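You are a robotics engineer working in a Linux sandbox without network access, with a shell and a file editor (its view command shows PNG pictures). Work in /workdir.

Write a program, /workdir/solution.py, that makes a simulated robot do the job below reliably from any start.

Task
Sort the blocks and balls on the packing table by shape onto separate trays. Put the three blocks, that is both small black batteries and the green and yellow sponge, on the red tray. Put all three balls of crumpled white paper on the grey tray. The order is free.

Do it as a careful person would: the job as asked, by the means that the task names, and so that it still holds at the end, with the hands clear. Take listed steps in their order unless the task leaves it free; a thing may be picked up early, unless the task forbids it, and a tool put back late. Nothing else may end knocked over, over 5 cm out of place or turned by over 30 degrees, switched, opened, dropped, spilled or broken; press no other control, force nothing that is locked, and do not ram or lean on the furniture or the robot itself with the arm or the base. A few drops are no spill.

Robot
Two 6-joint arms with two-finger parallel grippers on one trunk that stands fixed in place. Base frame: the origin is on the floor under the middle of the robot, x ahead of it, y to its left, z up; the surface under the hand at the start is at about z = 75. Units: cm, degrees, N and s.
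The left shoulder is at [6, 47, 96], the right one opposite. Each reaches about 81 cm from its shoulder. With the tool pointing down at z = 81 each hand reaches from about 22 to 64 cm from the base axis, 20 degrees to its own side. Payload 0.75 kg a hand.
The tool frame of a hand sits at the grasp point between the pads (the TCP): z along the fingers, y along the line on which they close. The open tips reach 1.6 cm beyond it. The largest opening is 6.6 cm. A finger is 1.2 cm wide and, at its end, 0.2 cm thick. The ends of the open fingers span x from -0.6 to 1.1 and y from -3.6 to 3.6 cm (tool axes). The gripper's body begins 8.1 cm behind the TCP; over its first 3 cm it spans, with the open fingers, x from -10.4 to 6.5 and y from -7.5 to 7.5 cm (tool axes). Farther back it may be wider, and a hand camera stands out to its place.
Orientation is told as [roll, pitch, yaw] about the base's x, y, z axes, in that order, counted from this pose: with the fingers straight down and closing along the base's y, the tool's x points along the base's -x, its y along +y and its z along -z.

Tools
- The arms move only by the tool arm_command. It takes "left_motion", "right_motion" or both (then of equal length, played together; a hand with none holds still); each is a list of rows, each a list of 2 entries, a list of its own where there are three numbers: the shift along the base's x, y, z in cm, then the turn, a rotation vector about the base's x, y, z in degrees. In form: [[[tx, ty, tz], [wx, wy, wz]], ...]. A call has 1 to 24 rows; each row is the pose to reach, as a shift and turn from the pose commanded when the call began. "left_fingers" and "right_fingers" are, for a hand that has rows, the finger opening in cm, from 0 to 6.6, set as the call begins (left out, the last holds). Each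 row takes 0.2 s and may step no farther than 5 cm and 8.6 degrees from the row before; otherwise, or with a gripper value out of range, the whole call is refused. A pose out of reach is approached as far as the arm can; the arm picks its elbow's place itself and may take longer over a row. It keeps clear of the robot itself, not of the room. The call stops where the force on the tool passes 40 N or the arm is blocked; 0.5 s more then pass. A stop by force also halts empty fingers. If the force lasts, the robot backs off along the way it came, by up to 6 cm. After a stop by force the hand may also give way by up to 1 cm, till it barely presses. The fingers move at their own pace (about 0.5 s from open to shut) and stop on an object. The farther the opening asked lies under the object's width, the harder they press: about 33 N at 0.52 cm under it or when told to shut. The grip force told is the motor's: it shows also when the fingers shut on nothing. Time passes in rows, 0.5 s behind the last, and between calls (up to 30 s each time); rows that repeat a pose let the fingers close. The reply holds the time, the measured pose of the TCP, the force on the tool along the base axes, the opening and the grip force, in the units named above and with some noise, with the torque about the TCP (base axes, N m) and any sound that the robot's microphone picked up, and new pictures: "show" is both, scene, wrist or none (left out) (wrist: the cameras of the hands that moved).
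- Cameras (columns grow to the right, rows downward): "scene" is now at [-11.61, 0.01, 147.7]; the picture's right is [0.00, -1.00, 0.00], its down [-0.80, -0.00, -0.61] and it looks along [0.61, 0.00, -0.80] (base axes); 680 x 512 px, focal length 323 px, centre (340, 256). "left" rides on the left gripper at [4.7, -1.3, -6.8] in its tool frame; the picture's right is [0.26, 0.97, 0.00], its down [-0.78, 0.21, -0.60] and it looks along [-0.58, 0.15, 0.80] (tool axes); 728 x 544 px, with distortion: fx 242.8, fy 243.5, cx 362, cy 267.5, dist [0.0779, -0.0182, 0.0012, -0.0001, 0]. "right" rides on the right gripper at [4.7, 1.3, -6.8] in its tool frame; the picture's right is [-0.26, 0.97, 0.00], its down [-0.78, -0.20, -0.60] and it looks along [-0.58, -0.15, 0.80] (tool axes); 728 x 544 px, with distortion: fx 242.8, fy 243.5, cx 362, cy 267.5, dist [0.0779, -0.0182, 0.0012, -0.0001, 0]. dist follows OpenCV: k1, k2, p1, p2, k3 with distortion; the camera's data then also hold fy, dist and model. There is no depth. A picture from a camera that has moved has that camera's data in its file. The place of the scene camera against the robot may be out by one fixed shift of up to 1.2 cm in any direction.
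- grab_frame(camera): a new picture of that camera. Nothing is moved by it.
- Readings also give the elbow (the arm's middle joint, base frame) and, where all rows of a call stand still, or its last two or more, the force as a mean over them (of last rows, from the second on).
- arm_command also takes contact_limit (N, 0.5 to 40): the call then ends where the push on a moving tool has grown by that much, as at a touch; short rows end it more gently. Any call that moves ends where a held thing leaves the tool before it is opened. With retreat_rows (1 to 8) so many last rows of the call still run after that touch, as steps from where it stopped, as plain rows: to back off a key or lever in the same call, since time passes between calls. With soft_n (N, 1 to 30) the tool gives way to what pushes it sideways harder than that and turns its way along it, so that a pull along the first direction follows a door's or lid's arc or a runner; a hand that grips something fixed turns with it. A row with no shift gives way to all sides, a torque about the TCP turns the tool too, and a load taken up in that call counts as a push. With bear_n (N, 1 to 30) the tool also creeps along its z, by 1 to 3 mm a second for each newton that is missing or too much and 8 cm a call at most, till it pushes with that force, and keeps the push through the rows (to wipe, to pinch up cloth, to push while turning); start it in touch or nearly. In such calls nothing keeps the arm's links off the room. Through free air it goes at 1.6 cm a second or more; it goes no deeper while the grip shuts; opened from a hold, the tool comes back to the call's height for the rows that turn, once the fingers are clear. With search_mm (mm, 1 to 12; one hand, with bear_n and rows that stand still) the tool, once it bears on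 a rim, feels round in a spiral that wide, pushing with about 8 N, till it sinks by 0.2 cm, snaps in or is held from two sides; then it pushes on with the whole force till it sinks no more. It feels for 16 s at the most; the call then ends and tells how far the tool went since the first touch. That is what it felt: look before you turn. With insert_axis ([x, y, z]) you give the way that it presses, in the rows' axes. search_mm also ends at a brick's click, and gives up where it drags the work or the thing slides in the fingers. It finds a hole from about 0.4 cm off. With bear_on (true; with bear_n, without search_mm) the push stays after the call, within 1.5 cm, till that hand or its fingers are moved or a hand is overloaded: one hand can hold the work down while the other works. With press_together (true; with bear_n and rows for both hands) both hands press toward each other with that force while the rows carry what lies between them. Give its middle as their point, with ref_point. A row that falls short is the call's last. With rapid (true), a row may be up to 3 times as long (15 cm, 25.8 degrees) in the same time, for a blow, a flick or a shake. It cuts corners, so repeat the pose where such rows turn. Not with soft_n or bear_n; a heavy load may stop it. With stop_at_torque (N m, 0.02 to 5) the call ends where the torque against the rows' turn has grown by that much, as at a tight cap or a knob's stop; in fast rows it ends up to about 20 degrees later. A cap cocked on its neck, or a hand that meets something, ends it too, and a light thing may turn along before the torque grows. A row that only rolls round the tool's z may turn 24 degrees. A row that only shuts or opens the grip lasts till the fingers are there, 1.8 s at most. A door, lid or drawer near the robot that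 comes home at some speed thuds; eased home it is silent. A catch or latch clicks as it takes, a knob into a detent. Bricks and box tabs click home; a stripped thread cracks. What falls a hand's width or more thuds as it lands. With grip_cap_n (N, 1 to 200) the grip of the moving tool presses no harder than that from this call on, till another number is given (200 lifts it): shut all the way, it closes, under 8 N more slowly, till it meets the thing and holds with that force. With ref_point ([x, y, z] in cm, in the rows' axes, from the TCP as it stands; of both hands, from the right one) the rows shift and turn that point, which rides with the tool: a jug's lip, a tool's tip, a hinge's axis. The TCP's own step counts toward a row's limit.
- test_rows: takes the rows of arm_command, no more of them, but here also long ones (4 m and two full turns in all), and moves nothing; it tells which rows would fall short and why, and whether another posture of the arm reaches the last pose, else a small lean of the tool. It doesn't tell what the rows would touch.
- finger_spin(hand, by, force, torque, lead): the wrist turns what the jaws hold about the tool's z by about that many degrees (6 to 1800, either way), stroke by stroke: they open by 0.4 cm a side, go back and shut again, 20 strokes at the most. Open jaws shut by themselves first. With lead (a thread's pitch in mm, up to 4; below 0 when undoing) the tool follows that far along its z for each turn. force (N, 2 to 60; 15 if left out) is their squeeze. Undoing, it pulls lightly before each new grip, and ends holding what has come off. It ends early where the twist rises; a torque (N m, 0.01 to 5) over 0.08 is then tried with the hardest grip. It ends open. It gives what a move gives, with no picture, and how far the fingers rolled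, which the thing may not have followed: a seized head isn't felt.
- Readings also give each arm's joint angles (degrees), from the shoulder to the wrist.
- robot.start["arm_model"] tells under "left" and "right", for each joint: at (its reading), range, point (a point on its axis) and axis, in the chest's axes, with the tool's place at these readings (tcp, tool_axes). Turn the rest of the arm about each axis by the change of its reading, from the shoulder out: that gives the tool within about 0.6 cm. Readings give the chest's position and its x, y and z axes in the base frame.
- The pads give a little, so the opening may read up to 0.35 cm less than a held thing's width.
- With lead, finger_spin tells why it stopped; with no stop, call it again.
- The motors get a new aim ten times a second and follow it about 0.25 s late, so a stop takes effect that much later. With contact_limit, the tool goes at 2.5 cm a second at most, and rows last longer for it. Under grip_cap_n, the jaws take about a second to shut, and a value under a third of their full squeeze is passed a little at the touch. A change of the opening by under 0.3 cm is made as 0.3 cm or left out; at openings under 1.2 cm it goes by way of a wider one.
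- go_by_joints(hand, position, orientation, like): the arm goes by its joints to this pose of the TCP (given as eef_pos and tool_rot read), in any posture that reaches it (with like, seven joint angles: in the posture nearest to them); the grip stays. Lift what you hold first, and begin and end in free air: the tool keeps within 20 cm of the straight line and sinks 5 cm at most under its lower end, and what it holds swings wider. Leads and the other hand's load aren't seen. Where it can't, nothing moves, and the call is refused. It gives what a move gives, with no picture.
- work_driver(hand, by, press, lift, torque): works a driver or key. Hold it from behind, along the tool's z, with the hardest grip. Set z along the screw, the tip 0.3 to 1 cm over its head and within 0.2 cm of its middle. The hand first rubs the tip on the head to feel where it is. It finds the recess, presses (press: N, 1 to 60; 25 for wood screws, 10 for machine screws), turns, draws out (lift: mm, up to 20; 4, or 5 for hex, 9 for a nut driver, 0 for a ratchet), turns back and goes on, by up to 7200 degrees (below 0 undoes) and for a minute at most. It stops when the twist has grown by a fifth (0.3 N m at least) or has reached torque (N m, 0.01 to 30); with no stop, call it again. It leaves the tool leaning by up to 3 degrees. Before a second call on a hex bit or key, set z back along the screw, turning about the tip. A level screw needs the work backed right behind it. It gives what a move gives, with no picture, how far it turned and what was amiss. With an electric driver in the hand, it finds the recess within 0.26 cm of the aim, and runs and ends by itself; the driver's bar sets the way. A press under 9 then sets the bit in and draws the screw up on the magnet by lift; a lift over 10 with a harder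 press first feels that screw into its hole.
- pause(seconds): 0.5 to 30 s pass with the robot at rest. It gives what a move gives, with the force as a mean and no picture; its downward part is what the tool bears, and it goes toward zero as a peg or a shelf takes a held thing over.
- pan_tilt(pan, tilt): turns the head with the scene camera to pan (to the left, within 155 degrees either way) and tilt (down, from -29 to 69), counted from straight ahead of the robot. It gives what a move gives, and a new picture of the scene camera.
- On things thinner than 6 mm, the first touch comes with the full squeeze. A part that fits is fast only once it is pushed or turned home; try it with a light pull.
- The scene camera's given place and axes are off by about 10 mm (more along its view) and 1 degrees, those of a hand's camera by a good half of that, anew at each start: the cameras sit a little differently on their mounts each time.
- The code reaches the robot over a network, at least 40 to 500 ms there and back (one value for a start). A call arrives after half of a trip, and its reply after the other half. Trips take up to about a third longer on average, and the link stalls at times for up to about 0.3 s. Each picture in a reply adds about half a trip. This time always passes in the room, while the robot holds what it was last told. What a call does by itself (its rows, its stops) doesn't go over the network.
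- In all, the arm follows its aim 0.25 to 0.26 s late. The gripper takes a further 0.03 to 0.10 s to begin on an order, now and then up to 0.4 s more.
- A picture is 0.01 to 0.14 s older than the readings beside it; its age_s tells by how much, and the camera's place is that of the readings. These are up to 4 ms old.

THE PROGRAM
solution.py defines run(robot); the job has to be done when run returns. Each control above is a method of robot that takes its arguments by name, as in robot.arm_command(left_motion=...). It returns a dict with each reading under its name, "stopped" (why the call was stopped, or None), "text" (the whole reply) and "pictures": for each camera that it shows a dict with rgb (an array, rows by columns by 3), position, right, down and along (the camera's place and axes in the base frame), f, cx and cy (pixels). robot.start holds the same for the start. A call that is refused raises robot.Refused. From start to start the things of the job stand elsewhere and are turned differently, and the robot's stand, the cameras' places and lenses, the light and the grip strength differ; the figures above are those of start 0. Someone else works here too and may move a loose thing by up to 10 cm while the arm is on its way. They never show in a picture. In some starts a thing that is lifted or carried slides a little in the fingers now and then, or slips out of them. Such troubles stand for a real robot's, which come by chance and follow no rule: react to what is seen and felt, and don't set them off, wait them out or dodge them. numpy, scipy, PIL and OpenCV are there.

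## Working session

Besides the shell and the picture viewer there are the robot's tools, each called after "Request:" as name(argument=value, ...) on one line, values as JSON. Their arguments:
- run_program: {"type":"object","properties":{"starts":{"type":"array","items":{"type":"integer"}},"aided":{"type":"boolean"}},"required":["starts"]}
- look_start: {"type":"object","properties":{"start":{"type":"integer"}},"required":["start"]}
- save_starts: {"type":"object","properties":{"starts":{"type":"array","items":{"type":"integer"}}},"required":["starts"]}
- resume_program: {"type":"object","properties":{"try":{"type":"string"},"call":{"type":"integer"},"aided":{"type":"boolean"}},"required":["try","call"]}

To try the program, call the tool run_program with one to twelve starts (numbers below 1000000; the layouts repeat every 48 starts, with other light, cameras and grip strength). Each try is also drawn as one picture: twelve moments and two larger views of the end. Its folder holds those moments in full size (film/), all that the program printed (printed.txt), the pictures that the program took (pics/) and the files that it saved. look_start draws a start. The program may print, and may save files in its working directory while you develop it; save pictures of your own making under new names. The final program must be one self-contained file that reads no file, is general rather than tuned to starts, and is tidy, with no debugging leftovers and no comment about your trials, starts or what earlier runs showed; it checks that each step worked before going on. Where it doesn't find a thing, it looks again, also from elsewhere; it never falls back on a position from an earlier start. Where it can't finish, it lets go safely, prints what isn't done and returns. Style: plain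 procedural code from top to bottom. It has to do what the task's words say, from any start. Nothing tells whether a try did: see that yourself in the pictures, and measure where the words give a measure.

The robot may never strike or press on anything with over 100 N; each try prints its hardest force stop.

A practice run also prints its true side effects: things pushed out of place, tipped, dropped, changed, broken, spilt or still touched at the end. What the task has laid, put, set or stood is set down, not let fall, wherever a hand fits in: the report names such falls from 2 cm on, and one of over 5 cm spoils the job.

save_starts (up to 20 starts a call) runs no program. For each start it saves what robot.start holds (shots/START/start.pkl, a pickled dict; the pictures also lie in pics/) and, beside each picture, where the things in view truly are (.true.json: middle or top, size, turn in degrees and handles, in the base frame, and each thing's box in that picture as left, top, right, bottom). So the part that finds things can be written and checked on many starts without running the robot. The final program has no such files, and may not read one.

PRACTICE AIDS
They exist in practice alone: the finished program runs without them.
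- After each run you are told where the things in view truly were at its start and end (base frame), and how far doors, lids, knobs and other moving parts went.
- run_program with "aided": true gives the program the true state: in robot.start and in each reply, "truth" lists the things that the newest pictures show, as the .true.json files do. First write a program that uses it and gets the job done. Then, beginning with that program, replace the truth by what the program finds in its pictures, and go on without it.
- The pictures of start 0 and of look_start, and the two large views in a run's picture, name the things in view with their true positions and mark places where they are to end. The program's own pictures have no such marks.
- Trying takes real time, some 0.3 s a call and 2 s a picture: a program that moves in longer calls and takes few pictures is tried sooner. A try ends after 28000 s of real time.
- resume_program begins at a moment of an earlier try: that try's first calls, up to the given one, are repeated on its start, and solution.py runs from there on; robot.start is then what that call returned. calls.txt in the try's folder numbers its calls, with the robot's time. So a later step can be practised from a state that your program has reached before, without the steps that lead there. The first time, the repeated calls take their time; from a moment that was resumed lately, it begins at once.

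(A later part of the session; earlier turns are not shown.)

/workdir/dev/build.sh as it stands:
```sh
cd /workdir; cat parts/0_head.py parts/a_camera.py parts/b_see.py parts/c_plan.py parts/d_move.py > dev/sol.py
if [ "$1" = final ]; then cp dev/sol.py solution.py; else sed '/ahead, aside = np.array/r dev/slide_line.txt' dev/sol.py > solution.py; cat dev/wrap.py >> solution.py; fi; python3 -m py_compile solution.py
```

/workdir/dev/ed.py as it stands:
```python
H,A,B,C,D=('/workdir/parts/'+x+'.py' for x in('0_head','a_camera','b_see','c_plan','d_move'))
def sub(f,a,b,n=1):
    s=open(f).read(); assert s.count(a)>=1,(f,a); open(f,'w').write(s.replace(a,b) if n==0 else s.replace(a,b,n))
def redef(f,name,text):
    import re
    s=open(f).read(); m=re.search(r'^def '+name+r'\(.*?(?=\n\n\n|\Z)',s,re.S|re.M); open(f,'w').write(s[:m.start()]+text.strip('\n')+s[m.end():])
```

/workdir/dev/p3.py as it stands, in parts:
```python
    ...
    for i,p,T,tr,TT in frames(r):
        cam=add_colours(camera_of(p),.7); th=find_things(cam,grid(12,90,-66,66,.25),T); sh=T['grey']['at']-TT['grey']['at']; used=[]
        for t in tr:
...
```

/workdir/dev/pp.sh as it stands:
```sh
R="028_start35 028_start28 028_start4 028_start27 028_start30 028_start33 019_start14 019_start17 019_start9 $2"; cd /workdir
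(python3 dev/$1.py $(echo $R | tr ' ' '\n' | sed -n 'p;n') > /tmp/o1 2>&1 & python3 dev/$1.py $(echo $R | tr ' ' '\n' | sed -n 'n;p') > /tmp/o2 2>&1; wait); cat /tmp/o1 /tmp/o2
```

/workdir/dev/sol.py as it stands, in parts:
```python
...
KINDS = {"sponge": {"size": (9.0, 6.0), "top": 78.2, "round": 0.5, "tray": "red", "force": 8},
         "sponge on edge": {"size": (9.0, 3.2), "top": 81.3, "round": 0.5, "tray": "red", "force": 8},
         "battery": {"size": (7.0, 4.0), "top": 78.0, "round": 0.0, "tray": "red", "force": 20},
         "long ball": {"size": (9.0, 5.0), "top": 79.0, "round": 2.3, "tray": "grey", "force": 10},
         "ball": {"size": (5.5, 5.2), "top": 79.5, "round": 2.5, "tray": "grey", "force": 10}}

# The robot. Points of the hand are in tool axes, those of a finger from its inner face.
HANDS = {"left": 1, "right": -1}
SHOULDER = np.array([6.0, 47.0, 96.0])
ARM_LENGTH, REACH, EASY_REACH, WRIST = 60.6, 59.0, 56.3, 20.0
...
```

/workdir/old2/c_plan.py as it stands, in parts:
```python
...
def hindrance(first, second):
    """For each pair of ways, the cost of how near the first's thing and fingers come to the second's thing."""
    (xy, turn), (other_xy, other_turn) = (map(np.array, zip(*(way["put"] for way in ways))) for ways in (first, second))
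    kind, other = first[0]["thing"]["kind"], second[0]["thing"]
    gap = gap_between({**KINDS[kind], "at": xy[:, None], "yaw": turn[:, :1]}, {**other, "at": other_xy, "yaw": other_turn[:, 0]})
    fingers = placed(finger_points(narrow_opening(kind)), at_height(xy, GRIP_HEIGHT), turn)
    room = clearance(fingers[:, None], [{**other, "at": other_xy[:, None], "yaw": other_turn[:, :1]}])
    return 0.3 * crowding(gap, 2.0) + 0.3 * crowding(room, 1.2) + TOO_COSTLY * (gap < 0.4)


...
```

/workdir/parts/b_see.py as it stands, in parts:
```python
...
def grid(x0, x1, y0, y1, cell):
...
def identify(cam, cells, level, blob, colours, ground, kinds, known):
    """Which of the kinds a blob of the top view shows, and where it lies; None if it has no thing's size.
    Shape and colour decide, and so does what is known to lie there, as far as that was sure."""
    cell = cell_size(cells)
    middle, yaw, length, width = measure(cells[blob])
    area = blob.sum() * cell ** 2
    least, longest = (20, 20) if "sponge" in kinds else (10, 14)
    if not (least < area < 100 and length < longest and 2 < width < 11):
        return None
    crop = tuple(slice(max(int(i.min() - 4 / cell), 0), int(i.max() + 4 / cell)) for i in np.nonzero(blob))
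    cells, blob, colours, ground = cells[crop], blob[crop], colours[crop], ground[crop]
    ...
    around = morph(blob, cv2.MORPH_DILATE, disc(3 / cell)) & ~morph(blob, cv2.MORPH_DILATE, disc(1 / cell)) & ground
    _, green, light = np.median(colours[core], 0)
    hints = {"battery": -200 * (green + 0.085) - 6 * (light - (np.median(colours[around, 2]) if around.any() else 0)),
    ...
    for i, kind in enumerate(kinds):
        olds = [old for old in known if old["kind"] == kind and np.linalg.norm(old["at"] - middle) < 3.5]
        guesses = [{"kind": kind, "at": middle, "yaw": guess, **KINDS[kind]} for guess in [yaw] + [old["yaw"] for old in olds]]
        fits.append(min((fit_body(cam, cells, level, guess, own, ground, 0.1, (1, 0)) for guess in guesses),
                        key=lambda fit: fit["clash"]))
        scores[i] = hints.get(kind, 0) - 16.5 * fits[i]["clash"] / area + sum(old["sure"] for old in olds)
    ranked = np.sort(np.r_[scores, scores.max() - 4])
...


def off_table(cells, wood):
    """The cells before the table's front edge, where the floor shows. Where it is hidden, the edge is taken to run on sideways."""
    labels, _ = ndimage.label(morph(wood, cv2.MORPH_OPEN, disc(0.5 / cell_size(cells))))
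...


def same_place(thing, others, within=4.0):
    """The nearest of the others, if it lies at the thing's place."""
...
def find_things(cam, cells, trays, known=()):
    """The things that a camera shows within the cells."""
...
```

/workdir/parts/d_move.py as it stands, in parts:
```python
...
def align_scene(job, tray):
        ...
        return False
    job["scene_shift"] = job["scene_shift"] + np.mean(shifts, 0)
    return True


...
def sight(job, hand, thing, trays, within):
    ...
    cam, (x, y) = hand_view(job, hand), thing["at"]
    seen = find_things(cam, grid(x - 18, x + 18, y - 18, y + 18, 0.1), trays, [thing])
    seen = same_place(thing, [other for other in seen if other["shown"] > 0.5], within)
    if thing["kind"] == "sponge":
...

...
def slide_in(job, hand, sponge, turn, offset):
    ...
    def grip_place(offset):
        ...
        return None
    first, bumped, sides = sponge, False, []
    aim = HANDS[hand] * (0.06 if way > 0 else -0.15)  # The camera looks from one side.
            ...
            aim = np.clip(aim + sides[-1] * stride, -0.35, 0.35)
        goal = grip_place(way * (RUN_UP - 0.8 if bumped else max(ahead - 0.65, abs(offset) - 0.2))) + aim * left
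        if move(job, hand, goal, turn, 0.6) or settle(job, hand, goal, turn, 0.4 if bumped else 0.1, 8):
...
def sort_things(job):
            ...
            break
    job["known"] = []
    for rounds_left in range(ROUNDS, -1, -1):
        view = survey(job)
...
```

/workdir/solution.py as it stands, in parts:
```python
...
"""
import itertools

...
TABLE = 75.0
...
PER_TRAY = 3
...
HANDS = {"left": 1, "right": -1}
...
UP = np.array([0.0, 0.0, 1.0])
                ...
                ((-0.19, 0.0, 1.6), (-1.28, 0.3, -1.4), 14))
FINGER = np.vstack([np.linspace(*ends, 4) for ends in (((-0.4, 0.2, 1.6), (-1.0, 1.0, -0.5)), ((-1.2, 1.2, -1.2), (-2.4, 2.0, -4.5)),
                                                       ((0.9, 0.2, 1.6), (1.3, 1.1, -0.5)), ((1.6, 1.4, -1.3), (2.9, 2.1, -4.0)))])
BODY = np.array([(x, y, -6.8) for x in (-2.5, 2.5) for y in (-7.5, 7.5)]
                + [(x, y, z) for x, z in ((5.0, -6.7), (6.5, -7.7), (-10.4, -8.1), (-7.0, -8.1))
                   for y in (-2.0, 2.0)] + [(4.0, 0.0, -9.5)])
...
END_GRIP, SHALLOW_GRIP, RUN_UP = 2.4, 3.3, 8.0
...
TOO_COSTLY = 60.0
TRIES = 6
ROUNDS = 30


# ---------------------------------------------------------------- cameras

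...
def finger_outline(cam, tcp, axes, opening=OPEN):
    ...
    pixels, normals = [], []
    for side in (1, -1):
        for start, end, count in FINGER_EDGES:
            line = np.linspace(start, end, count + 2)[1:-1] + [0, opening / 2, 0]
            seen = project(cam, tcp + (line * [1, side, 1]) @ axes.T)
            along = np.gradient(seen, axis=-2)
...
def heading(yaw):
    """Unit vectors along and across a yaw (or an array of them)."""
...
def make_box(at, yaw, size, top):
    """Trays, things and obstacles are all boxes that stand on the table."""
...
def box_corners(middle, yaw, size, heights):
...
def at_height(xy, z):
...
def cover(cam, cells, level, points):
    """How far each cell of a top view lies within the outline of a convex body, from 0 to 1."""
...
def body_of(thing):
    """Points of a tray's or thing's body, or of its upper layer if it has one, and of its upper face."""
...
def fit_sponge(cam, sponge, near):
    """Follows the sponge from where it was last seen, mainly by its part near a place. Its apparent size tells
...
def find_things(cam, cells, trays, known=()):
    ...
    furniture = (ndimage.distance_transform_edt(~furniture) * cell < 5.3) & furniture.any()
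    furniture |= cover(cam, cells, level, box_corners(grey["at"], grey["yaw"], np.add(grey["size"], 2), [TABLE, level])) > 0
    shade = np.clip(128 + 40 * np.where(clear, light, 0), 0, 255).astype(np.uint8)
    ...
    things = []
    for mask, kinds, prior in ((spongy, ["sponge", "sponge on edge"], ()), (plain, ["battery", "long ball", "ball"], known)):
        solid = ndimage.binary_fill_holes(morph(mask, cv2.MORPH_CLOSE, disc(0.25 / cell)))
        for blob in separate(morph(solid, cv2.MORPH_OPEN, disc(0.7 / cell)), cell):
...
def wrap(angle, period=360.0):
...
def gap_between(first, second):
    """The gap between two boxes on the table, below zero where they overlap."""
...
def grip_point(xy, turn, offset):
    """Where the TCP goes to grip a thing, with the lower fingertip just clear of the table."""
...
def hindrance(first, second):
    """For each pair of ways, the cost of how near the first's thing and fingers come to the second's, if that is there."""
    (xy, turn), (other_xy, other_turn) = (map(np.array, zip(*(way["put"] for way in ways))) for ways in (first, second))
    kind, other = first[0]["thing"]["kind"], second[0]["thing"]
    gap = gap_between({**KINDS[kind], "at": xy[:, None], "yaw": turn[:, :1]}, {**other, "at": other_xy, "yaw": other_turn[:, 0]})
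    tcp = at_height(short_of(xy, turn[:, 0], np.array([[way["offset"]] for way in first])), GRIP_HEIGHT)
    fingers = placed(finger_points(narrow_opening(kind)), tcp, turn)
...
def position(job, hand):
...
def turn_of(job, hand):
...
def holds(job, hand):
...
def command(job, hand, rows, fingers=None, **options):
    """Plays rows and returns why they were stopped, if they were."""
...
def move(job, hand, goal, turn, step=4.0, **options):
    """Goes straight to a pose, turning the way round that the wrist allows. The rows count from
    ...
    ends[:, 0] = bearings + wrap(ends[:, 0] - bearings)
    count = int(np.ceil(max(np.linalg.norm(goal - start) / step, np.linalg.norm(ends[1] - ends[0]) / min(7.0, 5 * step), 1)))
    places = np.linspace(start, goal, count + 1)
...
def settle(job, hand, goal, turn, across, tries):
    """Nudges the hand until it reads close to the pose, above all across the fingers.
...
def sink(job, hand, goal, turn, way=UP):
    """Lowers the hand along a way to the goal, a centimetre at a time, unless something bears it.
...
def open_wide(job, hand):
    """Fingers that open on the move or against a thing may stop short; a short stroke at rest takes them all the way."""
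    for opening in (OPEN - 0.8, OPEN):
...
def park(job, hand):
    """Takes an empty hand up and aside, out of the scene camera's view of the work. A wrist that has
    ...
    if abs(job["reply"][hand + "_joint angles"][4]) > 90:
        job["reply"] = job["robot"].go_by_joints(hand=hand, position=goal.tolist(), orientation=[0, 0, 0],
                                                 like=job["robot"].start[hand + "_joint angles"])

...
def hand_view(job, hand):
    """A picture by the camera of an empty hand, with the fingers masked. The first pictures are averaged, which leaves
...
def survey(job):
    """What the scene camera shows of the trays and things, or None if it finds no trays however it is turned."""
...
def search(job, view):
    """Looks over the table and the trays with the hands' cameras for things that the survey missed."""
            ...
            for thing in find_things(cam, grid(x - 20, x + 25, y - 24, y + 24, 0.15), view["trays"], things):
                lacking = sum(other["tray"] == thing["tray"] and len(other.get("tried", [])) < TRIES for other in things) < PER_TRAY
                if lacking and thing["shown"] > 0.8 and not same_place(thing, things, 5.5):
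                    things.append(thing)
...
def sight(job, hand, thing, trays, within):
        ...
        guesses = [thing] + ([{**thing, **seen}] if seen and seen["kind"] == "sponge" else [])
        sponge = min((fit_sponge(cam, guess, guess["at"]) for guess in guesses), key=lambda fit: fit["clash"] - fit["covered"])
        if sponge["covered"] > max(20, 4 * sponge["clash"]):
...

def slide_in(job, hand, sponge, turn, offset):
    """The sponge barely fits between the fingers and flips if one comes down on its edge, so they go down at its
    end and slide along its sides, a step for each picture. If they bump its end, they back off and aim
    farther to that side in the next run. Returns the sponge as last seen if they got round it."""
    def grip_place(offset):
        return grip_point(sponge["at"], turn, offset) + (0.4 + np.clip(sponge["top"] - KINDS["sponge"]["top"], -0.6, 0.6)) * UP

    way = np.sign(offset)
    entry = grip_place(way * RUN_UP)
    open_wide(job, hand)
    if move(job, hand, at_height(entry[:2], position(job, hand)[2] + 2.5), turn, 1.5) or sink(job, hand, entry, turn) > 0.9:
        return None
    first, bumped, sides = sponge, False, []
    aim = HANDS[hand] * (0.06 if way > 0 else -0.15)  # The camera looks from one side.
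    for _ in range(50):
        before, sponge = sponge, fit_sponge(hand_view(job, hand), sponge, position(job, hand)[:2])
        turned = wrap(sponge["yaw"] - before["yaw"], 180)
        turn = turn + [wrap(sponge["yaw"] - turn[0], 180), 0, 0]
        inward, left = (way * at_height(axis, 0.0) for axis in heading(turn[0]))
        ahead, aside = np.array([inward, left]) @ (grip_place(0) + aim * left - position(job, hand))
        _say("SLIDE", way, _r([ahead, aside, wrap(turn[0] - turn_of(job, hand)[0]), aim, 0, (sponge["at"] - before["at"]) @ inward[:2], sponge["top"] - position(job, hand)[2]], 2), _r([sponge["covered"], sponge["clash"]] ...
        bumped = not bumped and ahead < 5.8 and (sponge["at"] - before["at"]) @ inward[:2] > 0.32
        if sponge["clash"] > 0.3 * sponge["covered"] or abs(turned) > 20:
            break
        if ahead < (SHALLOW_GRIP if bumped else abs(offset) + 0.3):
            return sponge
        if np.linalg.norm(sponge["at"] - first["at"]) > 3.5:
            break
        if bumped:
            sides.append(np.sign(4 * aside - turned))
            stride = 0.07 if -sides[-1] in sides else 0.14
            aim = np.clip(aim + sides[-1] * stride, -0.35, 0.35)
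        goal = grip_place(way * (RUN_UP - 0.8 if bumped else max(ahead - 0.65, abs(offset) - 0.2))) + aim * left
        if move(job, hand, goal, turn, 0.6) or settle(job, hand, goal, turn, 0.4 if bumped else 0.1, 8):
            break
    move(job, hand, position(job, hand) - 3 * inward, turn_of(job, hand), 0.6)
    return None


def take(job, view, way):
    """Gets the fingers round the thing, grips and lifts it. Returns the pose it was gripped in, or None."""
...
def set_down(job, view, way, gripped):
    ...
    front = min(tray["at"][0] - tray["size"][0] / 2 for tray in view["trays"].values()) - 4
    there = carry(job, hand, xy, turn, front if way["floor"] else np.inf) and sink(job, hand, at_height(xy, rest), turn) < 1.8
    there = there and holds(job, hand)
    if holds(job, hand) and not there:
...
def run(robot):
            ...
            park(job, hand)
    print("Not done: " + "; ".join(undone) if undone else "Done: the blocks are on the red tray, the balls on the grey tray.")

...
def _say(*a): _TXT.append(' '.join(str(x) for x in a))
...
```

```bash
cd /workdir && cp /tmp/b_new.py parts/b_see.py && python3 - <<'E'
exec(open('/workdir/dev/ed.py').read())
s=open(H).read(); a=s.index('KINDS = '); b=s.index('\n\n# The robot.')
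open(H,'w').write(s[:a]+'''KINDS = {"sponge": {"count": 1, "size": (9.0, 6.0), "top": 78.2, "round": 0.5, "tray": "red", "force": 8},
         "sponge on edge": {"count": 1, "size": (9.0, 3.2), "top": 81.3, "round": 0.5, "tray": "red", "force": 8},
         "battery": {"count": 2, "size": (7.0, 4.0), "top": 78.0, "round": 0.0, "tray": "red", "force": 20},
         "long ball": {"count": 1, "size": (9.0, 5.0), "top": 79.0, "round": 2.3, "tray": "grey", "force": 10},
         "ball": {"count": 2, "size": (5.5, 5.2), "top": 79.5, "round": 2.5, "tray": "grey", "force": 10}}'''+s[b:])
sub(B,'''    Shape and colour decide, and so does what is known to lie there, as far as that was sure."""''','''    Shape and colour decide, and so does what is known to lie there or elsewhere, as far as that was sure."""''')
sub(B,'''        olds = [old for old in known if old["kind"] == kind and np.linalg.norm(old["at"] - middle) < 3.5]
        guesses = [{"kind": kind, "at": middle, "yaw": guess, **KINDS[kind]} for guess in [yaw] + [old["yaw"] for old in olds]]
''','''        olds = [old for old in known if old["kind"] == kind]
        here = same_place({"at": middle}, olds, 3.5) or {"yaw": yaw, "sure": 0.0}
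        rivals = sorted((old["sure"] for old in olds if old is not here), reverse=True)[KINDS[kind]["count"] - 1:]
        guesses = [{"kind": kind, "at": middle, "yaw": guess, **KINDS[kind]} for guess in {yaw, here["yaw"]}]
''')
sub(B,'''+ sum(old["sure"] for old in olds)''','''+ here["sure"] - max(rivals, default=0)''')
sub(D,'''    seen = find_things(cam, grid(x - 18, x + 18, y - 18, y + 18, 0.1), trays, [thing])
''','''    known = [thing] + [old for old in job["known"] if not same_place(old, [thing])]
    seen = find_things(cam, grid(x - 18, x + 18, y - 18, y + 18, 0.1), trays, known)
''')
sub(D,'''    job["scene_shift"] = job["scene_shift"] + np.mean(shifts, 0)
''','''    job["scene_shift"] = np.mean(shifts, 0)
    job["known"] = [{**thing, "at": thing["at"] + job["scene_shift"]} for thing in job["known"]]
''')
sub(D,'''    job["known"] = []
    for rounds_left''','''    for rounds_left''')
sub('/workdir/dev/p3.py',"    o=[]\n","    o=[]; th=None\n")
sub('/workdir/dev/p3.py',"th=find_things(cam,grid(12,90,-66,66,.25),T);","th=find_things(cam,grid(12,90,-66,66,.25),T,th or find_things(cam,grid(12,90,-66,66,.25),T));")
E
X="030_start121 030_start15 030_start97 030_start108 030_start135 030_start96 030_start134 030_start106 035_start213 035_start210 035_start212 035_start216 034_start150";  sh dev/pp.sh p3 "$X" | sed -E 's/ [0-9]+:(long )?ballT>(long )?ball//g' | grep -v "^start[0-9]*$"
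```

```text
start108 136:ballT>None
462 2.869747715533653 9.102413854579453 [0.29 4.   4.  ]
start135 112:ballT>None 144:ballT>None 175:ballT>None 229:ballT>None
start213 16:battery>long ball 81:battery>long ball 196:battery>long ball 230:battery>long ball 260:battery>long ball 266:battery>long ball
462 4.960404413198202 19.571449897750426 [0.26 4.   4.  ]
```

```bash
cd /workdir && cat dev/x3.py; cat > dev/sl.py <<'E'
"""slide sequences: ahead values, * where the sponge moved, < where the hand backed off"""
import sys,re,ast
for r in sys.argv[1:]:
    print('==',r); o=[]; last=None
    for l in open(f'/workdir/runs/{r}/trace.txt'):
        w=l.split(' ')[0]
        if w=='PLAN': o=[l[l.find('grip'):].split(' put')[0].replace('.0','').replace(' ','')[4:]]; last=None
        if w=='SLIDE':
            v=ast.literal_eval(l[l.index('['):l.index(']')+1])
            if last and v[0]>last[0]+0.9: o.append(f'<{v[3]:+.2f}')
            if v[0]<5.6: o.append(f"{v[0]:.1f}"+(f"*({v[1]:+.1f},{v[2]:+.0f})" if v[5]>0.32 else ''))
            last=v
        if w=='TAKE' and last: print(*o,'OK' if 'None' not in l else 'FAIL')
E
python3 dev/sl.py $(ls runs | grep -E "^03[45]") | grep -v == | cut -c1-260
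```

```text
_rng=np.random.default_rng(int(_LOG and 0 or 0))
def plan(view):
    s=[t for t in view['todo'] if t['kind']=='sponge']
    if not s: return None
    thing=s[0]; thing['tried']=[]; boxes=obstacles(view,thing); rng=np.random.default_rng(int(1000*abs(thing['at']).sum()))
    for _ in range(200):
        hand=rng.choice(list(HANDS)); offset=-END_GRIP if rng.random()<0.02 else END_GRIP
        costs,turns=grip_options(hand,offset,thing,boxes); i=rng.integers(5,23) if offset>0 else rng.integers(3,7)
        if costs[i]>2.5+(LEANS[i]/22)**2: continue
        xy,turn,cost=put_options(hand,offset,'sponge',grid(30,43,-24,25,2.).reshape(-1,2),np.arange(-180,180,15),boxes,3.5)
        ok=np.nonzero(cost<3)[0]
        if not len(ok): continue
        j=rng.choice(ok); t=turn[j].copy(); t[1]=max(LEANS[i]+rng.uniform(0,8),0)
        if not strain(hand,at_height(short_of(xy[j],t[0],offset),CARRY_HEIGHT),t)<1: continue
        w={"thing":thing,"hand":str(hand),"offset":offset,"cost":costs[i],"floor":0.0,"via":(hand,offset),"grip":turns[i],"put":(xy[j],t)}
        _say('PLAN',f"{_th(thing)} {hand} o{offset} twist {wrap(turns[i][0]-bearing(hand,thing['at'])):.0f} grip {_r(w['grip'],0)} put {_r(w['put'][0])} {_r(w['put'][1],0)}"); return w
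ROUNDS=9
[-22,16,0] 5.6 4.9 4.5 4.1*(-0.0,+0) <-0.20 5.5 4.8 4.2 4.0*(-0.2,+0) <-0.34 5.2 5.1*(+0.0,-2) <-0.27 5.1 4.9*(+0.2,-5) <-0.20 5.0 4.7*(-0.2,-0) <-0.13 5.2 4.5 4.0 3.8*(-0.1,+2) FAIL
[-38,32,0] 5.4 4.5 4.5*(+0.1,-4) <+0.08 5.4 4.7 4.1 3.7 3.3 3.2*(+0.2,+2) OK
[103,16,0] 5.0 4.3 3.8 3.5*(+0.0,-2) <+0.08 5.2 4.5 3.8 3.2 2.8 2.2 OK
[27,6,0] 5.3 4.8 4.5 4.2*(+0.1,+1) <-0.20 5.5 4.8 4.0 3.7*(-0.1,-2) <-0.13 5.1 4.5 3.8 3.3 2.7 2.5 OK
[-29,12,0] 5.5 4.7 4.1 3.6 3.1 2.8*(+0.1,+1) OK
[-9,12,0] 5.3 4.5 3.9 3.5 2.9 2.5 OK
[246,4,0] 5.0 4.5 4.4*(-0.0,-2) <+0.08 4.9 4.4 3.9 3.5 3.1 2.7*(+0.1,+3) OK
[96,20,0] 5.3 4.7 3.9 3.5 3.2*(+0.1,+2) OK
[156,14,0] 4.7 4.1 3.7 3.2 3.0 2.5*(+0.1,+2) OK
[13,2,0] 5.4 4.6 4.0 3.9*(+0.1,+2) <-0.20 5.3 4.9 4.0 3.6 3.2 2.8 2.3 OK
[97,20,0] 5.5 5.1 4.9*(+0.2,-3) <+0.08 5.5 5.0 5.1*(+0.3,+1) <+0.01 5.2 4.6 4.7*(-0.1,+4) <-0.06 5.5*(+0.2,-2) <+0.01 5.0 4.8*(-0.2,+1) <-0.06 FAIL
[98,26,0] 5.5 4.7 4.3 3.8 3.5*(-0.0,-2) <+0.08 5.2 4.7 4.1 3.5 3.1*(+0.1,+1) OK
[21,6,0] 5.0 4.7 4.5*(+0.0,+2) <+0.01 5.2 4.9 4.2 3.7 3.2 2.8 2.2 OK
[82,20,0] 5.0 4.2 3.5 3.2 3.0*(+0.2,+1) OK
[20,8,0] 5.5 4.6 4.2 3.8*(+0.0,+3) <-0.20 5.0 4.8*(+0.1,-2) <-0.13 4.9 4.5 4.3*(+0.1,-4) <-0.06 5.5 4.7 4.0 3.3 2.9 2.2 OK
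[92,6,0] 5.4 4.7 4.3 4.1*(+0.0,+2) <-0.20 5.1 4.5 4.4*(+0.1,-1) <-0.13 5.1 4.5 4.3*(+0.1,+1) <-0.20 5.3 4.5 3.9 3.7*(-0.1,-3) <-0.13 5.0 4.4 4.2*(+0.1,+1) <-0.06 5.1 4.3 4.0 3.7*(+0.0,+3) <-0.13 5.3 4.7 FAIL
[-82,6,0] 5.5 4.8 4.4 4.3*(+0.1,-3) <+0.08 5.2 4.5 4.3 3.5 3.2 2.8*(+0.1,+1) OK
[58,6,0] 5.0 4.4 3.9 3.4 2.9 2.5 OK
[-20,22,0] 5.5 4.8 4.1 3.9*(+0.1,+4) <-0.20 5.5*(+8.0,-46) FAIL
[19,8,0] 5.3 4.4 4.0 3.6 <-0.20 5.0 4.2 3.7 3.3 2.9*(-0.2,-1) OK
[96,4,0] 5.4 4.7 4.2 3.9*(+0.1,+1) <-0.20 5.4 4.6 4.0 3.5 3.2 3.0*(-0.1,-2) OK
[90,24,0] 5.4 5.1*(-0.1,-3) <+0.08 5.5*(-0.0,+2) <+0.01 5.2 5.1*(-0.1,+1) <-0.06 5.4 4.7 4.2 3.6 3.3*(+0.0,-1) <+0.01 5.5 5.4*(-0.0,+1) <-0.06 5.3 4.5 4.0 3.8*(-0.0,-4) <+0.01 4.9 5.4*(+0.1,-6) FAIL
[83,20,0] 5.1 4.4 3.6 3.3*(+0.1,+1) OK
```

```bash
cd /workdir && cp parts/d_move.py /tmp/d_keep.py && python3 - <<'E'
exec(open('/workdir/dev/ed.py').read())
sub(D,'''        goal = grip_place(way * (RUN_UP - 0.8 if bumped else''','''        drags = drags + 1 if bumped else 0
        if bumped and ahead < 4.7 and drags < 3:
            bumped = False
            aim = np.clip(aim - sides[-1] * stride / 2, -0.35, 0.35)
        goal = grip_place(way * (RUN_UP - 0.8 if bumped else''')
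sub(D,"first, bumped, sides = sponge, False, []","first, bumped, sides, drags = sponge, False, [], 0")
E
sh dev/build.sh; cat dev/x3.py >> solution.py; cp /tmp/d_keep.py parts/d_move.py
```

```text
(no output)
```

Request:
run_program(starts=[215,149,223], aided=true)

```text
start 215: the program ran to its end; ended at 164 s after 101 calls; force stops 0; side effects: none; picture: runs/036_start215/film.png
truly, at the start (base frame, cm): printer battery middle [27.9, -22.2, 76.5], turned 62.0 degrees; red tray top [60.0, -10.0, 75.3], turned -90.0 degrees; printer battery middle [25.7, 8.3, 76.5], turned 43.0 degrees; sponge middle [32.8, -36.6, 76.6]; crumpled wrapper middle [40.3, 18.5, 77.0], turned -100.0 degrees; grey tray top [58.0, 11.5, 75.4], turned -90.0 degrees; paper ball middle [34.5, -4.0, 77.2], turned -21.0 degrees; paper ball middle [32.6, 19.6, 77.2], turned 7.0 degrees; green pass sticker middle [50.0, 25.1, 75.1], turned -90.0 degrees; green pass sticker middle [55.0, 25.5, 75.1], turned -80.0 degrees; sticker sheet middle [55.0, 25.5, 75.0], turned -86.0 degrees; grey tray middle [58.0, 11.5, 76.5], turned -90.0 degrees; green pass sticker middle [60.0, 25.8, 75.1], turned -70.0 degrees
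truly, at the end (base frame, cm): printer battery middle [27.9, -22.2, 76.5], turned 62.0 degrees; red tray top [60.0, -10.0, 75.3], turned -90.0 degrees; printer battery middle [25.7, 8.3, 76.5], turned 43.0 degrees; sponge middle [34.4, -14.9, 76.6]; crumpled wrapper middle [40.3, 18.5, 77.0], turned -100.0 degrees; grey tray top [58.0, 11.5, 75.4], turned -90.0 degrees; paper ball middle [34.5, -4.0, 77.2], turned -21.0 degrees; paper ball middle [32.6, 19.6, 77.2], turned 7.0 degrees; mailer box right flap middle [61.7, -52.4, 82.6], turned to 152.0 degrees (shut 0.0, open 180.0); parcel scale middle [59.5, 46.5, 75.9], turned -90.0 degrees; long wrapped lamp middle [61.8, -46.1, 77.4], turned -88.0 degrees; long wrapped lamp middle [61.1, -41.5, 77.4], turned -88.0 degrees; short wrapped lamp middle [59.3, -37.3, 77.4], turned -88.0 degrees; mailer box middle [61.0, -39.2, 78.0], turned -88.0 degrees; long wrapped lamp middle [60.6, -32.3, 77.4], turned -89.0 degrees; green pass sticker middle [50.0, 25.1, 75.1], turned -90.0 degrees
truly, parts that move: mailer box right flap turns from 0 (shut) to 180 (open) degrees: 152 at the start, 152 to 152 on the way, 152 at the end; mailer box left flap turns from 0 (shut) to 180 (open) degrees: 180.1 at the start, 180.1 to 180.1 on the way, 180.1 at the end
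Not done: the red tray lacks 3 of its 3 things; the grey tray lacks 3 of its 3 things

start 149: the program ran to its end; ended at 282 s after 210 calls; force stops 0; side effects: none; picture: runs/036_start149/film.png
truly, at the start (base frame, cm): printer battery middle [28.1, -17.7, 76.5], turned 13.0 degrees; red tray top [64.3, -6.7, 75.3], turned -93.0 degrees; printer battery middle [27.6, 5.6, 76.5], turned -34.0 degrees; sponge middle [35.9, -31.1, 76.6]; crumpled wrapper middle [23.9, 20.0, 77.0], turned -66.0 degrees; grey tray top [58.0, 16.5, 75.4], turned -90.0 degrees; paper ball middle [38.4, -4.0, 77.2], turned -89.0 degrees; paper ball middle [40.3, 25.8, 77.2], turned 162.0 degrees; green pass sticker middle [50.0, 30.1, 75.1], turned -90.0 degrees; green pass sticker middle [55.0, 30.5, 75.1], turned -80.0 degrees; sticker sheet middle [55.0, 30.5, 75.0], turned -86.0 degrees; grey tray middle [58.0, 16.5, 76.5], turned -90.0 degrees; green pass sticker middle [60.0, 30.8, 75.1], turned -70.0 degrees; mailer box left flap middle [60.7, -20.4, 80.8], turned to 180.1 degrees (shut 0.0, open 180.0); long wrapped lamp middle [60.6, -27.3, 77.4], turned -89.0 degrees; short wrapped lamp middle [59.3, -32.3, 77.4], turned -88.0 degrees
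truly, at the end (base frame, cm): printer battery middle [28.1, -17.7, 76.5], turned 13.0 degrees; red tray top [64.3, -6.7, 75.3], turned -93.0 degrees; printer battery middle [27.6, 5.6, 76.5], turned -34.0 degrees; sponge middle [39.4, -20.4, 76.6]; crumpled wrapper middle [23.9, 20.0, 77.0], turned -66.0 degrees; grey tray top [58.0, 16.5, 75.4], turned -90.0 degrees; paper ball middle [38.4, -4.0, 77.2], turned -89.0 degrees; paper ball middle [40.3, 25.8, 77.2], turned 162.0 degrees; mailer box right flap middle [61.7, -47.4, 82.6], turned to 152.0 degrees (shut 0.0, open 180.0); parcel scale middle [59.5, 51.5, 75.9], turned -90.0 degrees; long wrapped lamp middle [61.8, -41.2, 77.4], turned -88.0 degrees; green pass sticker middle [50.0, 30.1, 75.1], turned -90.0 degrees; long wrapped lamp middle [61.1, -36.5, 77.4], turned -88.0 degrees; short wrapped lamp middle [59.3, -32.3, 77.4], turned -88.0 degrees; mailer box middle [60.9, -34.2, 78.0], turned -88.0 degrees; blue bin middle [64.9, -68.2, 81.5], turned -96.0 degrees
truly, parts that move: mailer box left flap turns from 0 (shut) to 180 (open) degrees: 180.1 at the start, 180.1 to 180.1 on the way, 180.1 at the end; mailer box right flap turns from 0 (shut) to 180 (open) degrees: 152 at the start, 152 to 152 on the way, 152 at the end
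Not done: the red tray lacks 3 of its 3 things; the grey tray lacks 3 of its 3 things

start 223: the program ran to its end; ended at 856 s after 746 calls; force stops 0; side effects: none; picture: runs/036_start223/film.png
truly, at the start (base frame, cm): printer battery middle [26.9, -21.3, 76.5], turned 15.0 degrees; red tray top [60.0, -5.0, 75.3], turned -90.0 degrees; printer battery middle [23.6, 4.5, 76.5], turned 6.0 degrees; sponge middle [36.6, -28.3, 76.6]; crumpled wrapper middle [27.7, 15.1, 77.0], turned 136.0 degrees; grey tray top [58.0, 16.5, 75.4], turned -90.0 degrees; paper ball middle [31.7, 0.2, 77.2], turned 135.0 degrees; paper ball middle [36.9, 30.9, 77.2], turned -50.0 degrees; mailer box left flap middle [60.7, -20.4, 80.8], turned to 180.1 degrees (shut 0.0, open 180.0); red tray middle [60.0, -5.0, 77.5], turned -90.0 degrees; long wrapped lamp middle [60.6, -27.3, 77.4], turned -89.0 degrees; green pass sticker middle [50.0, 30.1, 75.1], turned -90.0 degrees; short wrapped lamp middle [59.3, -32.3, 77.4], turned -88.0 degrees; grey tray middle [58.0, 16.5, 76.5], turned -90.0 degrees; green pass sticker middle [55.0, 30.5, 75.1], turned -80.0 degrees; sticker sheet middle [55.0, 30.5, 75.0], turned -86.0 degrees
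truly, at the end (base frame, cm): printer battery middle [26.8, -21.3, 76.5], turned 14.0 degrees; red tray top [60.0, -5.0, 75.3], turned -90.0 degrees; printer battery middle [23.6, 4.5, 76.5], turned 6.0 degrees; sponge middle [33.4, -10.6, 76.6]; crumpled wrapper middle [27.7, 15.1, 77.0], turned 136.0 degrees; grey tray top [58.0, 16.5, 75.4], turned -90.0 degrees; paper ball middle [31.9, 1.2, 77.2], turned 156.0 degrees; paper ball middle [36.9, 30.9, 77.2], turned -50.0 degrees; parcel scale tare button middle [48.8, 44.0, 76.9], slid to -0.0 (shut 0.0, open 0.2); mailer box right flap middle [61.7, -47.4, 82.6], turned to 152.0 degrees (shut 0.0, open 180.0); parcel scale middle [59.5, 51.5, 75.9], turned -90.0 degrees; long wrapped lamp middle [61.8, -41.2, 77.4], turned -88.0 degrees; green pass sticker middle [50.0, 30.1, 75.1], turned -90.0 degrees; long wrapped lamp middle [61.1, -36.5, 77.4], turned -88.0 degrees; short wrapped lamp middle [59.3, -32.3, 77.4], turned -88.0 degrees; mailer box middle [60.9, -34.2, 78.0], turned -88.0 degrees
truly, parts that move: mailer box left flap turns from 0 (shut) to 180 (open) degrees: 180.1 at the start, 180.1 to 180.1 on the way, 180.1 at the end; mailer box right flap turns from 0 (shut) to 180 (open) degrees: 152 at the start, 152 to 152 on the way, 152 at the end; parcel scale tare button slides from 0 (shut) to 2 (open) mm: -0 at the start, -0 to -0 on the way, -0 at the end
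Not done: the red tray lacks 3 of its 3 things; the grey tray lacks 3 of its 3 things
```

```bash
cd /workdir && sh dev/build.sh; python3 dev/sl.py $(ls runs | grep -E "^036") | cut -c1-300
```

```text
== 036_start149
[-22,14,0] 5.3 4.7 4.1 3.7 3.1 2.6 OK
[30,0,0] 5.0 4.3 3.9 3.5 3.2 OK
[46,0,0] 5.5 4.9 4.2 3.6 3.1 2.6 OK
== 036_start215
[92,30,0] 5.1 4.5 4.0 3.5 3.0 2.6 OK
== 036_start223
[90,14,0] 5.4 4.8 4.3 4.2*(-0.1,-0) 4.0*(+0.1,+0) 3.8*(+0.2,-3) <+0.22 5.4 5.0*(-0.4,+5) <+0.15 5.6 5.0 4.4 4.2*(+0.2,+0) 4.2*(+0.1,+1) FAIL
[98,30,0] 5.5 5.5*(-0.1,-2) <+0.08 5.5 5.3*(-0.6,+4) <+0.01 4.9 4.6*(+0.0,+2) 4.8*(-0.0,-6) <+0.05 5.3 4.7 4.3 4.2*(+0.1,-2) FAIL
[96,4,0] 4.9 4.3 4.1 3.4 3.1*(+0.1,+1) OK
[71,32,0] 5.2 5.0 4.5 4.1 3.7 3.6*(-0.1,-3) 3.0 2.9 2.6*(-0.0,+1) OK
[62,8,0] 4.9 4.3 3.7 3.4*(-0.0,-2) 3.1 OK
[105,34,0] 5.2 5.1 5.0*(-0.2,+3) <-0.20 5.4 5.0 4.4 3.9 3.8*(-0.2,-3) 3.2 3.0 2.7*(-0.1,-6) OK
[5,8,0] 5.2 4.4 4.0 3.6 3.3*(+0.1,+3) 3.1*(+0.0,+3) OK
[90,12,0] 5.4 4.5 4.0 3.4 2.8 2.4 OK
[36,-2,0] 5.3 4.9 4.4 4.0 3.5 2.9 2.5 OK
```

```bash
cd /workdir && python3 - <<'E'
exec(open('/workdir/dev/ed.py').read())
redef(D,'slide_in','''
def slide_in(job, hand, sponge, turn, offset):
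    """The sponge barely fits between the fingers and flips if one comes down on its edge, so they go down at its
    end and slide along its sides, a step for each picture. If they push it along, they back off and aim
    farther to the side that caught. Returns the sponge as last seen if they got round it."""
    def grip_place(offset):
        misfit = np.clip(sponge["top"] - KINDS["sponge"]["top"], -0.6, 0.6)
        return grip_point(sponge["at"], turn, offset) + (0.4 + misfit) * UP

    way = np.sign(offset)
    entry = at_height(grip_place(way * RUN_UP)[:2], position(job, hand)[2] + 2.5)
    open_wide(job, hand)
    if move(job, hand, entry, turn, 1.5) or sink(job, hand, grip_place(way * RUN_UP), turn) > 0.9:
        return None
    first, pushes, caught, sides = sponge, 0, False, []
    aim = HANDS[hand] * (0.06 if way > 0 else -0.15)  # The camera looks from one side.
    for _ in range(50):
        before, sponge = sponge, fit_sponge(hand_view(job, hand), sponge, position(job, hand)[:2])
        turned = wrap(sponge["yaw"] - before["yaw"], 180)
        turn = turn + [wrap(sponge["yaw"] - turn[0], 180), 0, 0]
        inward, left = (way * at_height(axis, 0.0) for axis in heading(turn[0]))
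        ahead, aside = np.array([inward, left]) @ (grip_place(0) + aim * left - position(job, hand))
        pushed = not caught and ahead < 5.8 and (sponge["at"] - before["at"]) @ inward[:2] > 0.32
        pushes = pushes + 1 if pushed else 0
        if sponge["clash"] > 0.3 * sponge["covered"] or abs(turned) > 20:
            break
        if ahead < (SHALLOW_GRIP if pushed else abs(offset) + 0.3):
            return sponge
        if np.linalg.norm(sponge["at"] - first["at"]) > 3.5:
            break
        caught = pushes > (2 if ahead < SHALLOW_GRIP + 0.6 else 0)
        if pushed:
            sides.append(np.sign(4 * aside - turned))
            stride = 0.14 if caught and -sides[-1] not in sides else 0.07
            aim = np.clip(aim + sides[-1] * stride, -0.35, 0.35)
        goal = grip_place(way * (RUN_UP - 0.8 if caught else max(ahead - 0.65, abs(offset) - 0.2))) + aim * left
        if move(job, hand, goal, turn, 0.6) or settle(job, hand, goal, turn, 0.4 if caught else 0.1, 8):
            break
    move(job, hand, position(job, hand) - 3 * inward, turn_of(job, hand), 0.6)
    return None
''')
sub(H,'TRIES = 6','TRIES = 8')
sub(H,'ROUNDS = 30\n\n\n','ROUNDS = 30\n\n\n')
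sub(D,'''        job["reply"] = job["robot"].go_by_joints(hand=hand, position=goal.tolist(), orientation=[0, 0, 0],
                                                 like=job["robot"].start[hand + "_joint angles"])''','''        with contextlib.suppress(job["robot"].Refused):
            job["reply"] = job["robot"].go_by_joints(hand=hand, position=goal.tolist(), orientation=[0, 0, 0],
                                                     like=job["robot"].start[hand + "_joint angles"])''')
sub(H,'import itertools','import contextlib\nimport itertools')
E
sh dev/build.sh final; awk 'length>120{print FILENAME":"FNR": "length}' parts/*.py; python3 -m pyflakes solution.py 2>&1 | head; python3 - <<'E'
import re,ast
s=open('/workdir/solution.py').read(); t=ast.parse(s)
names=[n.name for n in t.body if isinstance(n,ast.FunctionDef)]+[x.id for n in t.body if isinstance(n,ast.Assign) for tt in n.targets for x in ast.walk(tt) if isinstance(x,ast.Name)]
print([n for n in names if len(re.findall(r'\b'+n+r'\b',s))<2])
E
grep -c go_by_joints runs/0*/trace.txt | grep -v ":0"
```

```text
parts/0_head.py:38: 133
parts/0_head.py:39: 131
parts/b_see.py:260: 131
parts/b_see.py:295: 124
parts/b_see.py:301: 125
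parts/c_plan.py:100: 122
parts/c_plan.py:101: 123
parts/c_plan.py:209: 123
parts/c_plan.py:212: 129
parts/d_move.py:40: 125
parts/d_move.py:90: 121
parts/d_move.py:219: 132
parts/d_move.py:234: 127
parts/d_move.py:391: 126
parts/d_move.py:459: 126
python3.13: No module named pyflakes
[]
```

```bash
cd /workdir && python3 - <<'E'
exec(open('/workdir/dev/ed.py').read())
s=open(H).read(); a=s.index('FINGER = np'); b=s.index('BODY = ')
open(H,'w').write(s[:a]+'''FINGER = np.vstack([np.linspace(*ends, 4) for ends in (
    ((-0.4, 0.2, 1.6), (-1.0, 1.0, -0.5)), ((-1.2, 1.2, -1.2), (-2.4, 2.0, -4.5)),
    ((0.9, 0.2, 1.6), (1.3, 1.1, -0.5)), ((1.6, 1.4, -1.3), (2.9, 2.1, -4.0)))])
'''+s[b:])
sub(B,'''"""The cells before the table's front edge, where the floor shows. Where it is hidden, the edge is taken to run on sideways."""''','''"""The cells before the table's front edge, where the floor shows. A hidden edge is taken to run on sideways."""''')
sub(B,'''    furniture |= cover(cam, cells, level, box_corners(grey["at"], grey["yaw"], np.add(grey["size"], 2), [TABLE, level])) > 0''','''    furniture |= cover(cam, cells, level, body_of({**grey, "size": np.add(grey["size"], 2)})[0]) > 0''')
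sub(B,'''    for mask, kinds, prior in ((spongy, ["sponge", "sponge on edge"], ()), (plain, ["battery", "long ball", "ball"], known)):''','''    for mask, kinds, prior in ((spongy, ["sponge", "sponge on edge"], ()),
                               (plain, ["battery", "long ball", "ball"], known)):''')
sub(C,'''        for side in (1, -1):
            boxes.append(make_box(tray["at"] + side * along * (length / 2 - 0.2), tray["yaw"], (0.4, width), tray["top"]))
            boxes.append(make_box(tray["at"] + side * across * (width / 2 - 0.2), tray["yaw"], (length, 0.4), tray["top"]))
''','''        for offset, size in ((along * (length / 2 - 0.2), (0.4, width)), (across * (width / 2 - 0.2), (length, 0.4))):
            boxes += [make_box(tray["at"] + side * offset, tray["yaw"], size, tray["top"]) for side in (1, -1)]
''')
sub(C,'''"""For each pair of ways, the cost of how near the first's thing and fingers come to the second's, if that is there."""''','''"""For each pair of ways, the cost of how near the first's thing and fingers come to the second's thing."""''')
sub(C,'''    gap = gap_between({**KINDS[kind], "at": xy[:, None], "yaw": turn[:, :1]}, {**other, "at": other_xy, "yaw": other_turn[:, 0]})''','''    gap = gap_between({**KINDS[kind], "at": xy[:, None], "yaw": turn[:, :1]},
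                      {**other, "at": other_xy, "yaw": other_turn[:, 0]})''')
sub(D,'''    count = int(np.ceil(max(np.linalg.norm(goal - start) / step, np.linalg.norm(ends[1] - ends[0]) / min(7.0, 5 * step), 1)))''','''    distance, angle = np.linalg.norm(goal - start), np.linalg.norm(ends[1] - ends[0])
    count = int(np.ceil(max(distance / step, angle / min(7.0, 5 * step), 1)))''')
sub(D,'''"""Fingers that open on the move or against a thing may stop short; a short stroke at rest takes them all the way."""''','''"""Fingers that open on the move or against a thing may stop short; a stroke at rest takes them all the way."""''')
sub(D,'''                lacking = sum(other["tray"] == thing["tray"] and len(other.get("tried", [])) < TRIES for other in things) < PER_TRAY
                if lacking and thing["shown"] > 0.8 and not same_place(thing, things, 5.5):''','''                count = sum(other["tray"] == thing["tray"] and len(other.get("tried", [])) < TRIES for other in things)
                if count < PER_TRAY and thing["shown"] > 0.8 and not same_place(thing, things, 5.5):''')
sub(D,'''        sponge = min((fit_sponge(cam, guess, guess["at"]) for guess in guesses), key=lambda fit: fit["clash"] - fit["covered"])''','''        fits = [fit_sponge(cam, guess, guess["at"]) for guess in guesses]
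        sponge = min(fits, key=lambda fit: fit["clash"] - fit["covered"])''')
sub(D,'''    there = carry(job, hand, xy, turn, front if way["floor"] else np.inf) and sink(job, hand, at_height(xy, rest), turn) < 1.8
    there = there and holds(job, hand)''','''    there = (carry(job, hand, xy, turn, front if way["floor"] else np.inf)
             and sink(job, hand, at_height(xy, rest), turn) < 1.8 and holds(job, hand))''')
sub(D,'''    print("Not done: " + "; ".join(undone) if undone else "Done: the blocks are on the red tray, the balls on the grey tray.")''','''    if undone:
        print("Not done: " + "; ".join(undone))
    else:
        print("Done: the blocks are on the red tray, the balls on the grey tray.")''')
E
awk 'length>120{print FILENAME":"FNR": "length}' parts/*.py; sh dev/build.sh; cat > dev/x7.py <<'E'

# exercise the rare paths: un-flip, search, blocked put, refusal while holding
_n={'carry':0}; _carry=carry; _st=sort_things
def carry(job,hand,xy,turn,via_x):
    _n['carry']+=1
    if _n['carry']==3: command(job,hand,[[[20,0,0],[0,0,0]]])
    return _carry(job,hand,xy,turn,via_x)
def sort_things(job):
    for hand in HANDS:
        park(job,hand); j=list(job['reply'][hand+'_joint angles']); _say('J',j)
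        j[4]=179.; j[5]=-j[5]; j[6]=wrap(j[6]+180)
        try: job['reply']=job['robot'].go_by_joints(hand=hand,position=[33,52*HANDS[hand],103],orientation=[0,0,0],like=j); _say('J',job['reply'][hand+'_joint angles'])
        except Exception as e: _say('E',e)
        park(job,hand); _say('J',job['reply'][hand+'_joint angles'])
    v=survey(job); job['known']=[]; v=search(job,v); job['known']=[]
    return _st(job)
E
cat dev/x7.py >> solution.py
```

```text
(no output)
```

Request:
run_program(starts=[224], aided=true)

```text
start 224: the program ran to its end; ended at 265 s after 141 calls; force stops 0; side effects: none; picture: runs/037_start224/film.png
truly, at the start (base frame, cm): printer battery middle [25.2, -26.3, 76.5], turned 3.0 degrees; red tray top [55.0, -10.0, 75.3], turned -90.0 degrees; printer battery middle [28.5, 4.2, 76.5], turned 77.0 degrees; sponge middle [34.0, -35.7, 76.6]; crumpled wrapper middle [28.9, 23.3, 77.0], turned 11.0 degrees; grey tray top [53.0, 11.5, 75.4], turned -90.0 degrees; paper ball middle [28.9, -5.5, 77.2], turned -14.0 degrees; paper ball middle [26.9, 32.9, 77.2], turned 40.0 degrees; mailer box left flap middle [55.7, -25.4, 80.8], turned to 180.1 degrees (shut 0.0, open 180.0); red tray middle [55.0, -10.0, 77.5], turned -90.0 degrees; long wrapped lamp middle [55.6, -32.3, 77.4], turned -89.0 degrees; short wrapped lamp middle [54.3, -37.3, 77.4], turned -88.0 degrees; green pass sticker middle [45.0, 25.1, 75.1], turned -90.0 degrees; mailer box middle [55.9, -39.2, 78.0], turned -88.0 degrees; green pass sticker middle [50.0, 25.5, 75.1], turned -80.0 degrees; sticker sheet middle [50.0, 25.5, 75.0], turned -86.0 degrees
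truly, at the end (base frame, cm): printer battery middle [25.2, -26.3, 76.5], turned 3.0 degrees; red tray top [55.0, -10.0, 75.3], turned -90.0 degrees; printer battery middle [28.5, 4.2, 76.5], turned 77.0 degrees; sponge middle [34.0, -35.7, 76.6]; crumpled wrapper middle [48.0, 7.6, 77.4], turned -15.0 degrees; grey tray top [53.0, 11.5, 75.4], turned -90.0 degrees; paper ball middle [54.5, 15.9, 77.7], turned -20.0 degrees; paper ball middle [26.5, 33.1, 77.2], turned 42.0 degrees; mailer box right flap middle [56.7, -52.4, 82.6], turned to 152.0 degrees (shut 0.0, open 180.0); parcel scale tare button middle [43.8, 39.0, 76.9], slid to -0.0 (shut 0.0, open 0.2); parcel scale middle [54.5, 46.5, 75.9], turned -90.0 degrees; long wrapped lamp middle [56.8, -46.2, 77.4], turned -88.0 degrees; long wrapped lamp middle [56.1, -41.5, 77.4], turned -88.0 degrees; short wrapped lamp middle [54.3, -37.3, 77.4], turned -88.0 degrees; mailer box middle [55.9, -39.2, 78.0], turned -88.0 degrees; long wrapped lamp middle [55.6, -32.3, 77.4], turned -89.0 degrees
truly, parts that move: mailer box left flap turns from 0 (shut) to 180 (open) degrees: 180.1 at the start, 180.1 to 180.1 on the way, 180.1 at the end; parcel scale tare button slides from 0 (shut) to 2 (open) mm: -0 at the start, -0 to -0 on the way, -0 at the end; mailer box right flap turns from 0 (shut) to 180 (open) degrees: 152 at the start, 152 to 152 on the way, 152 at the end
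Not done: the robot refused a move (row 1 steps farther than a row can; nothing moved)
```

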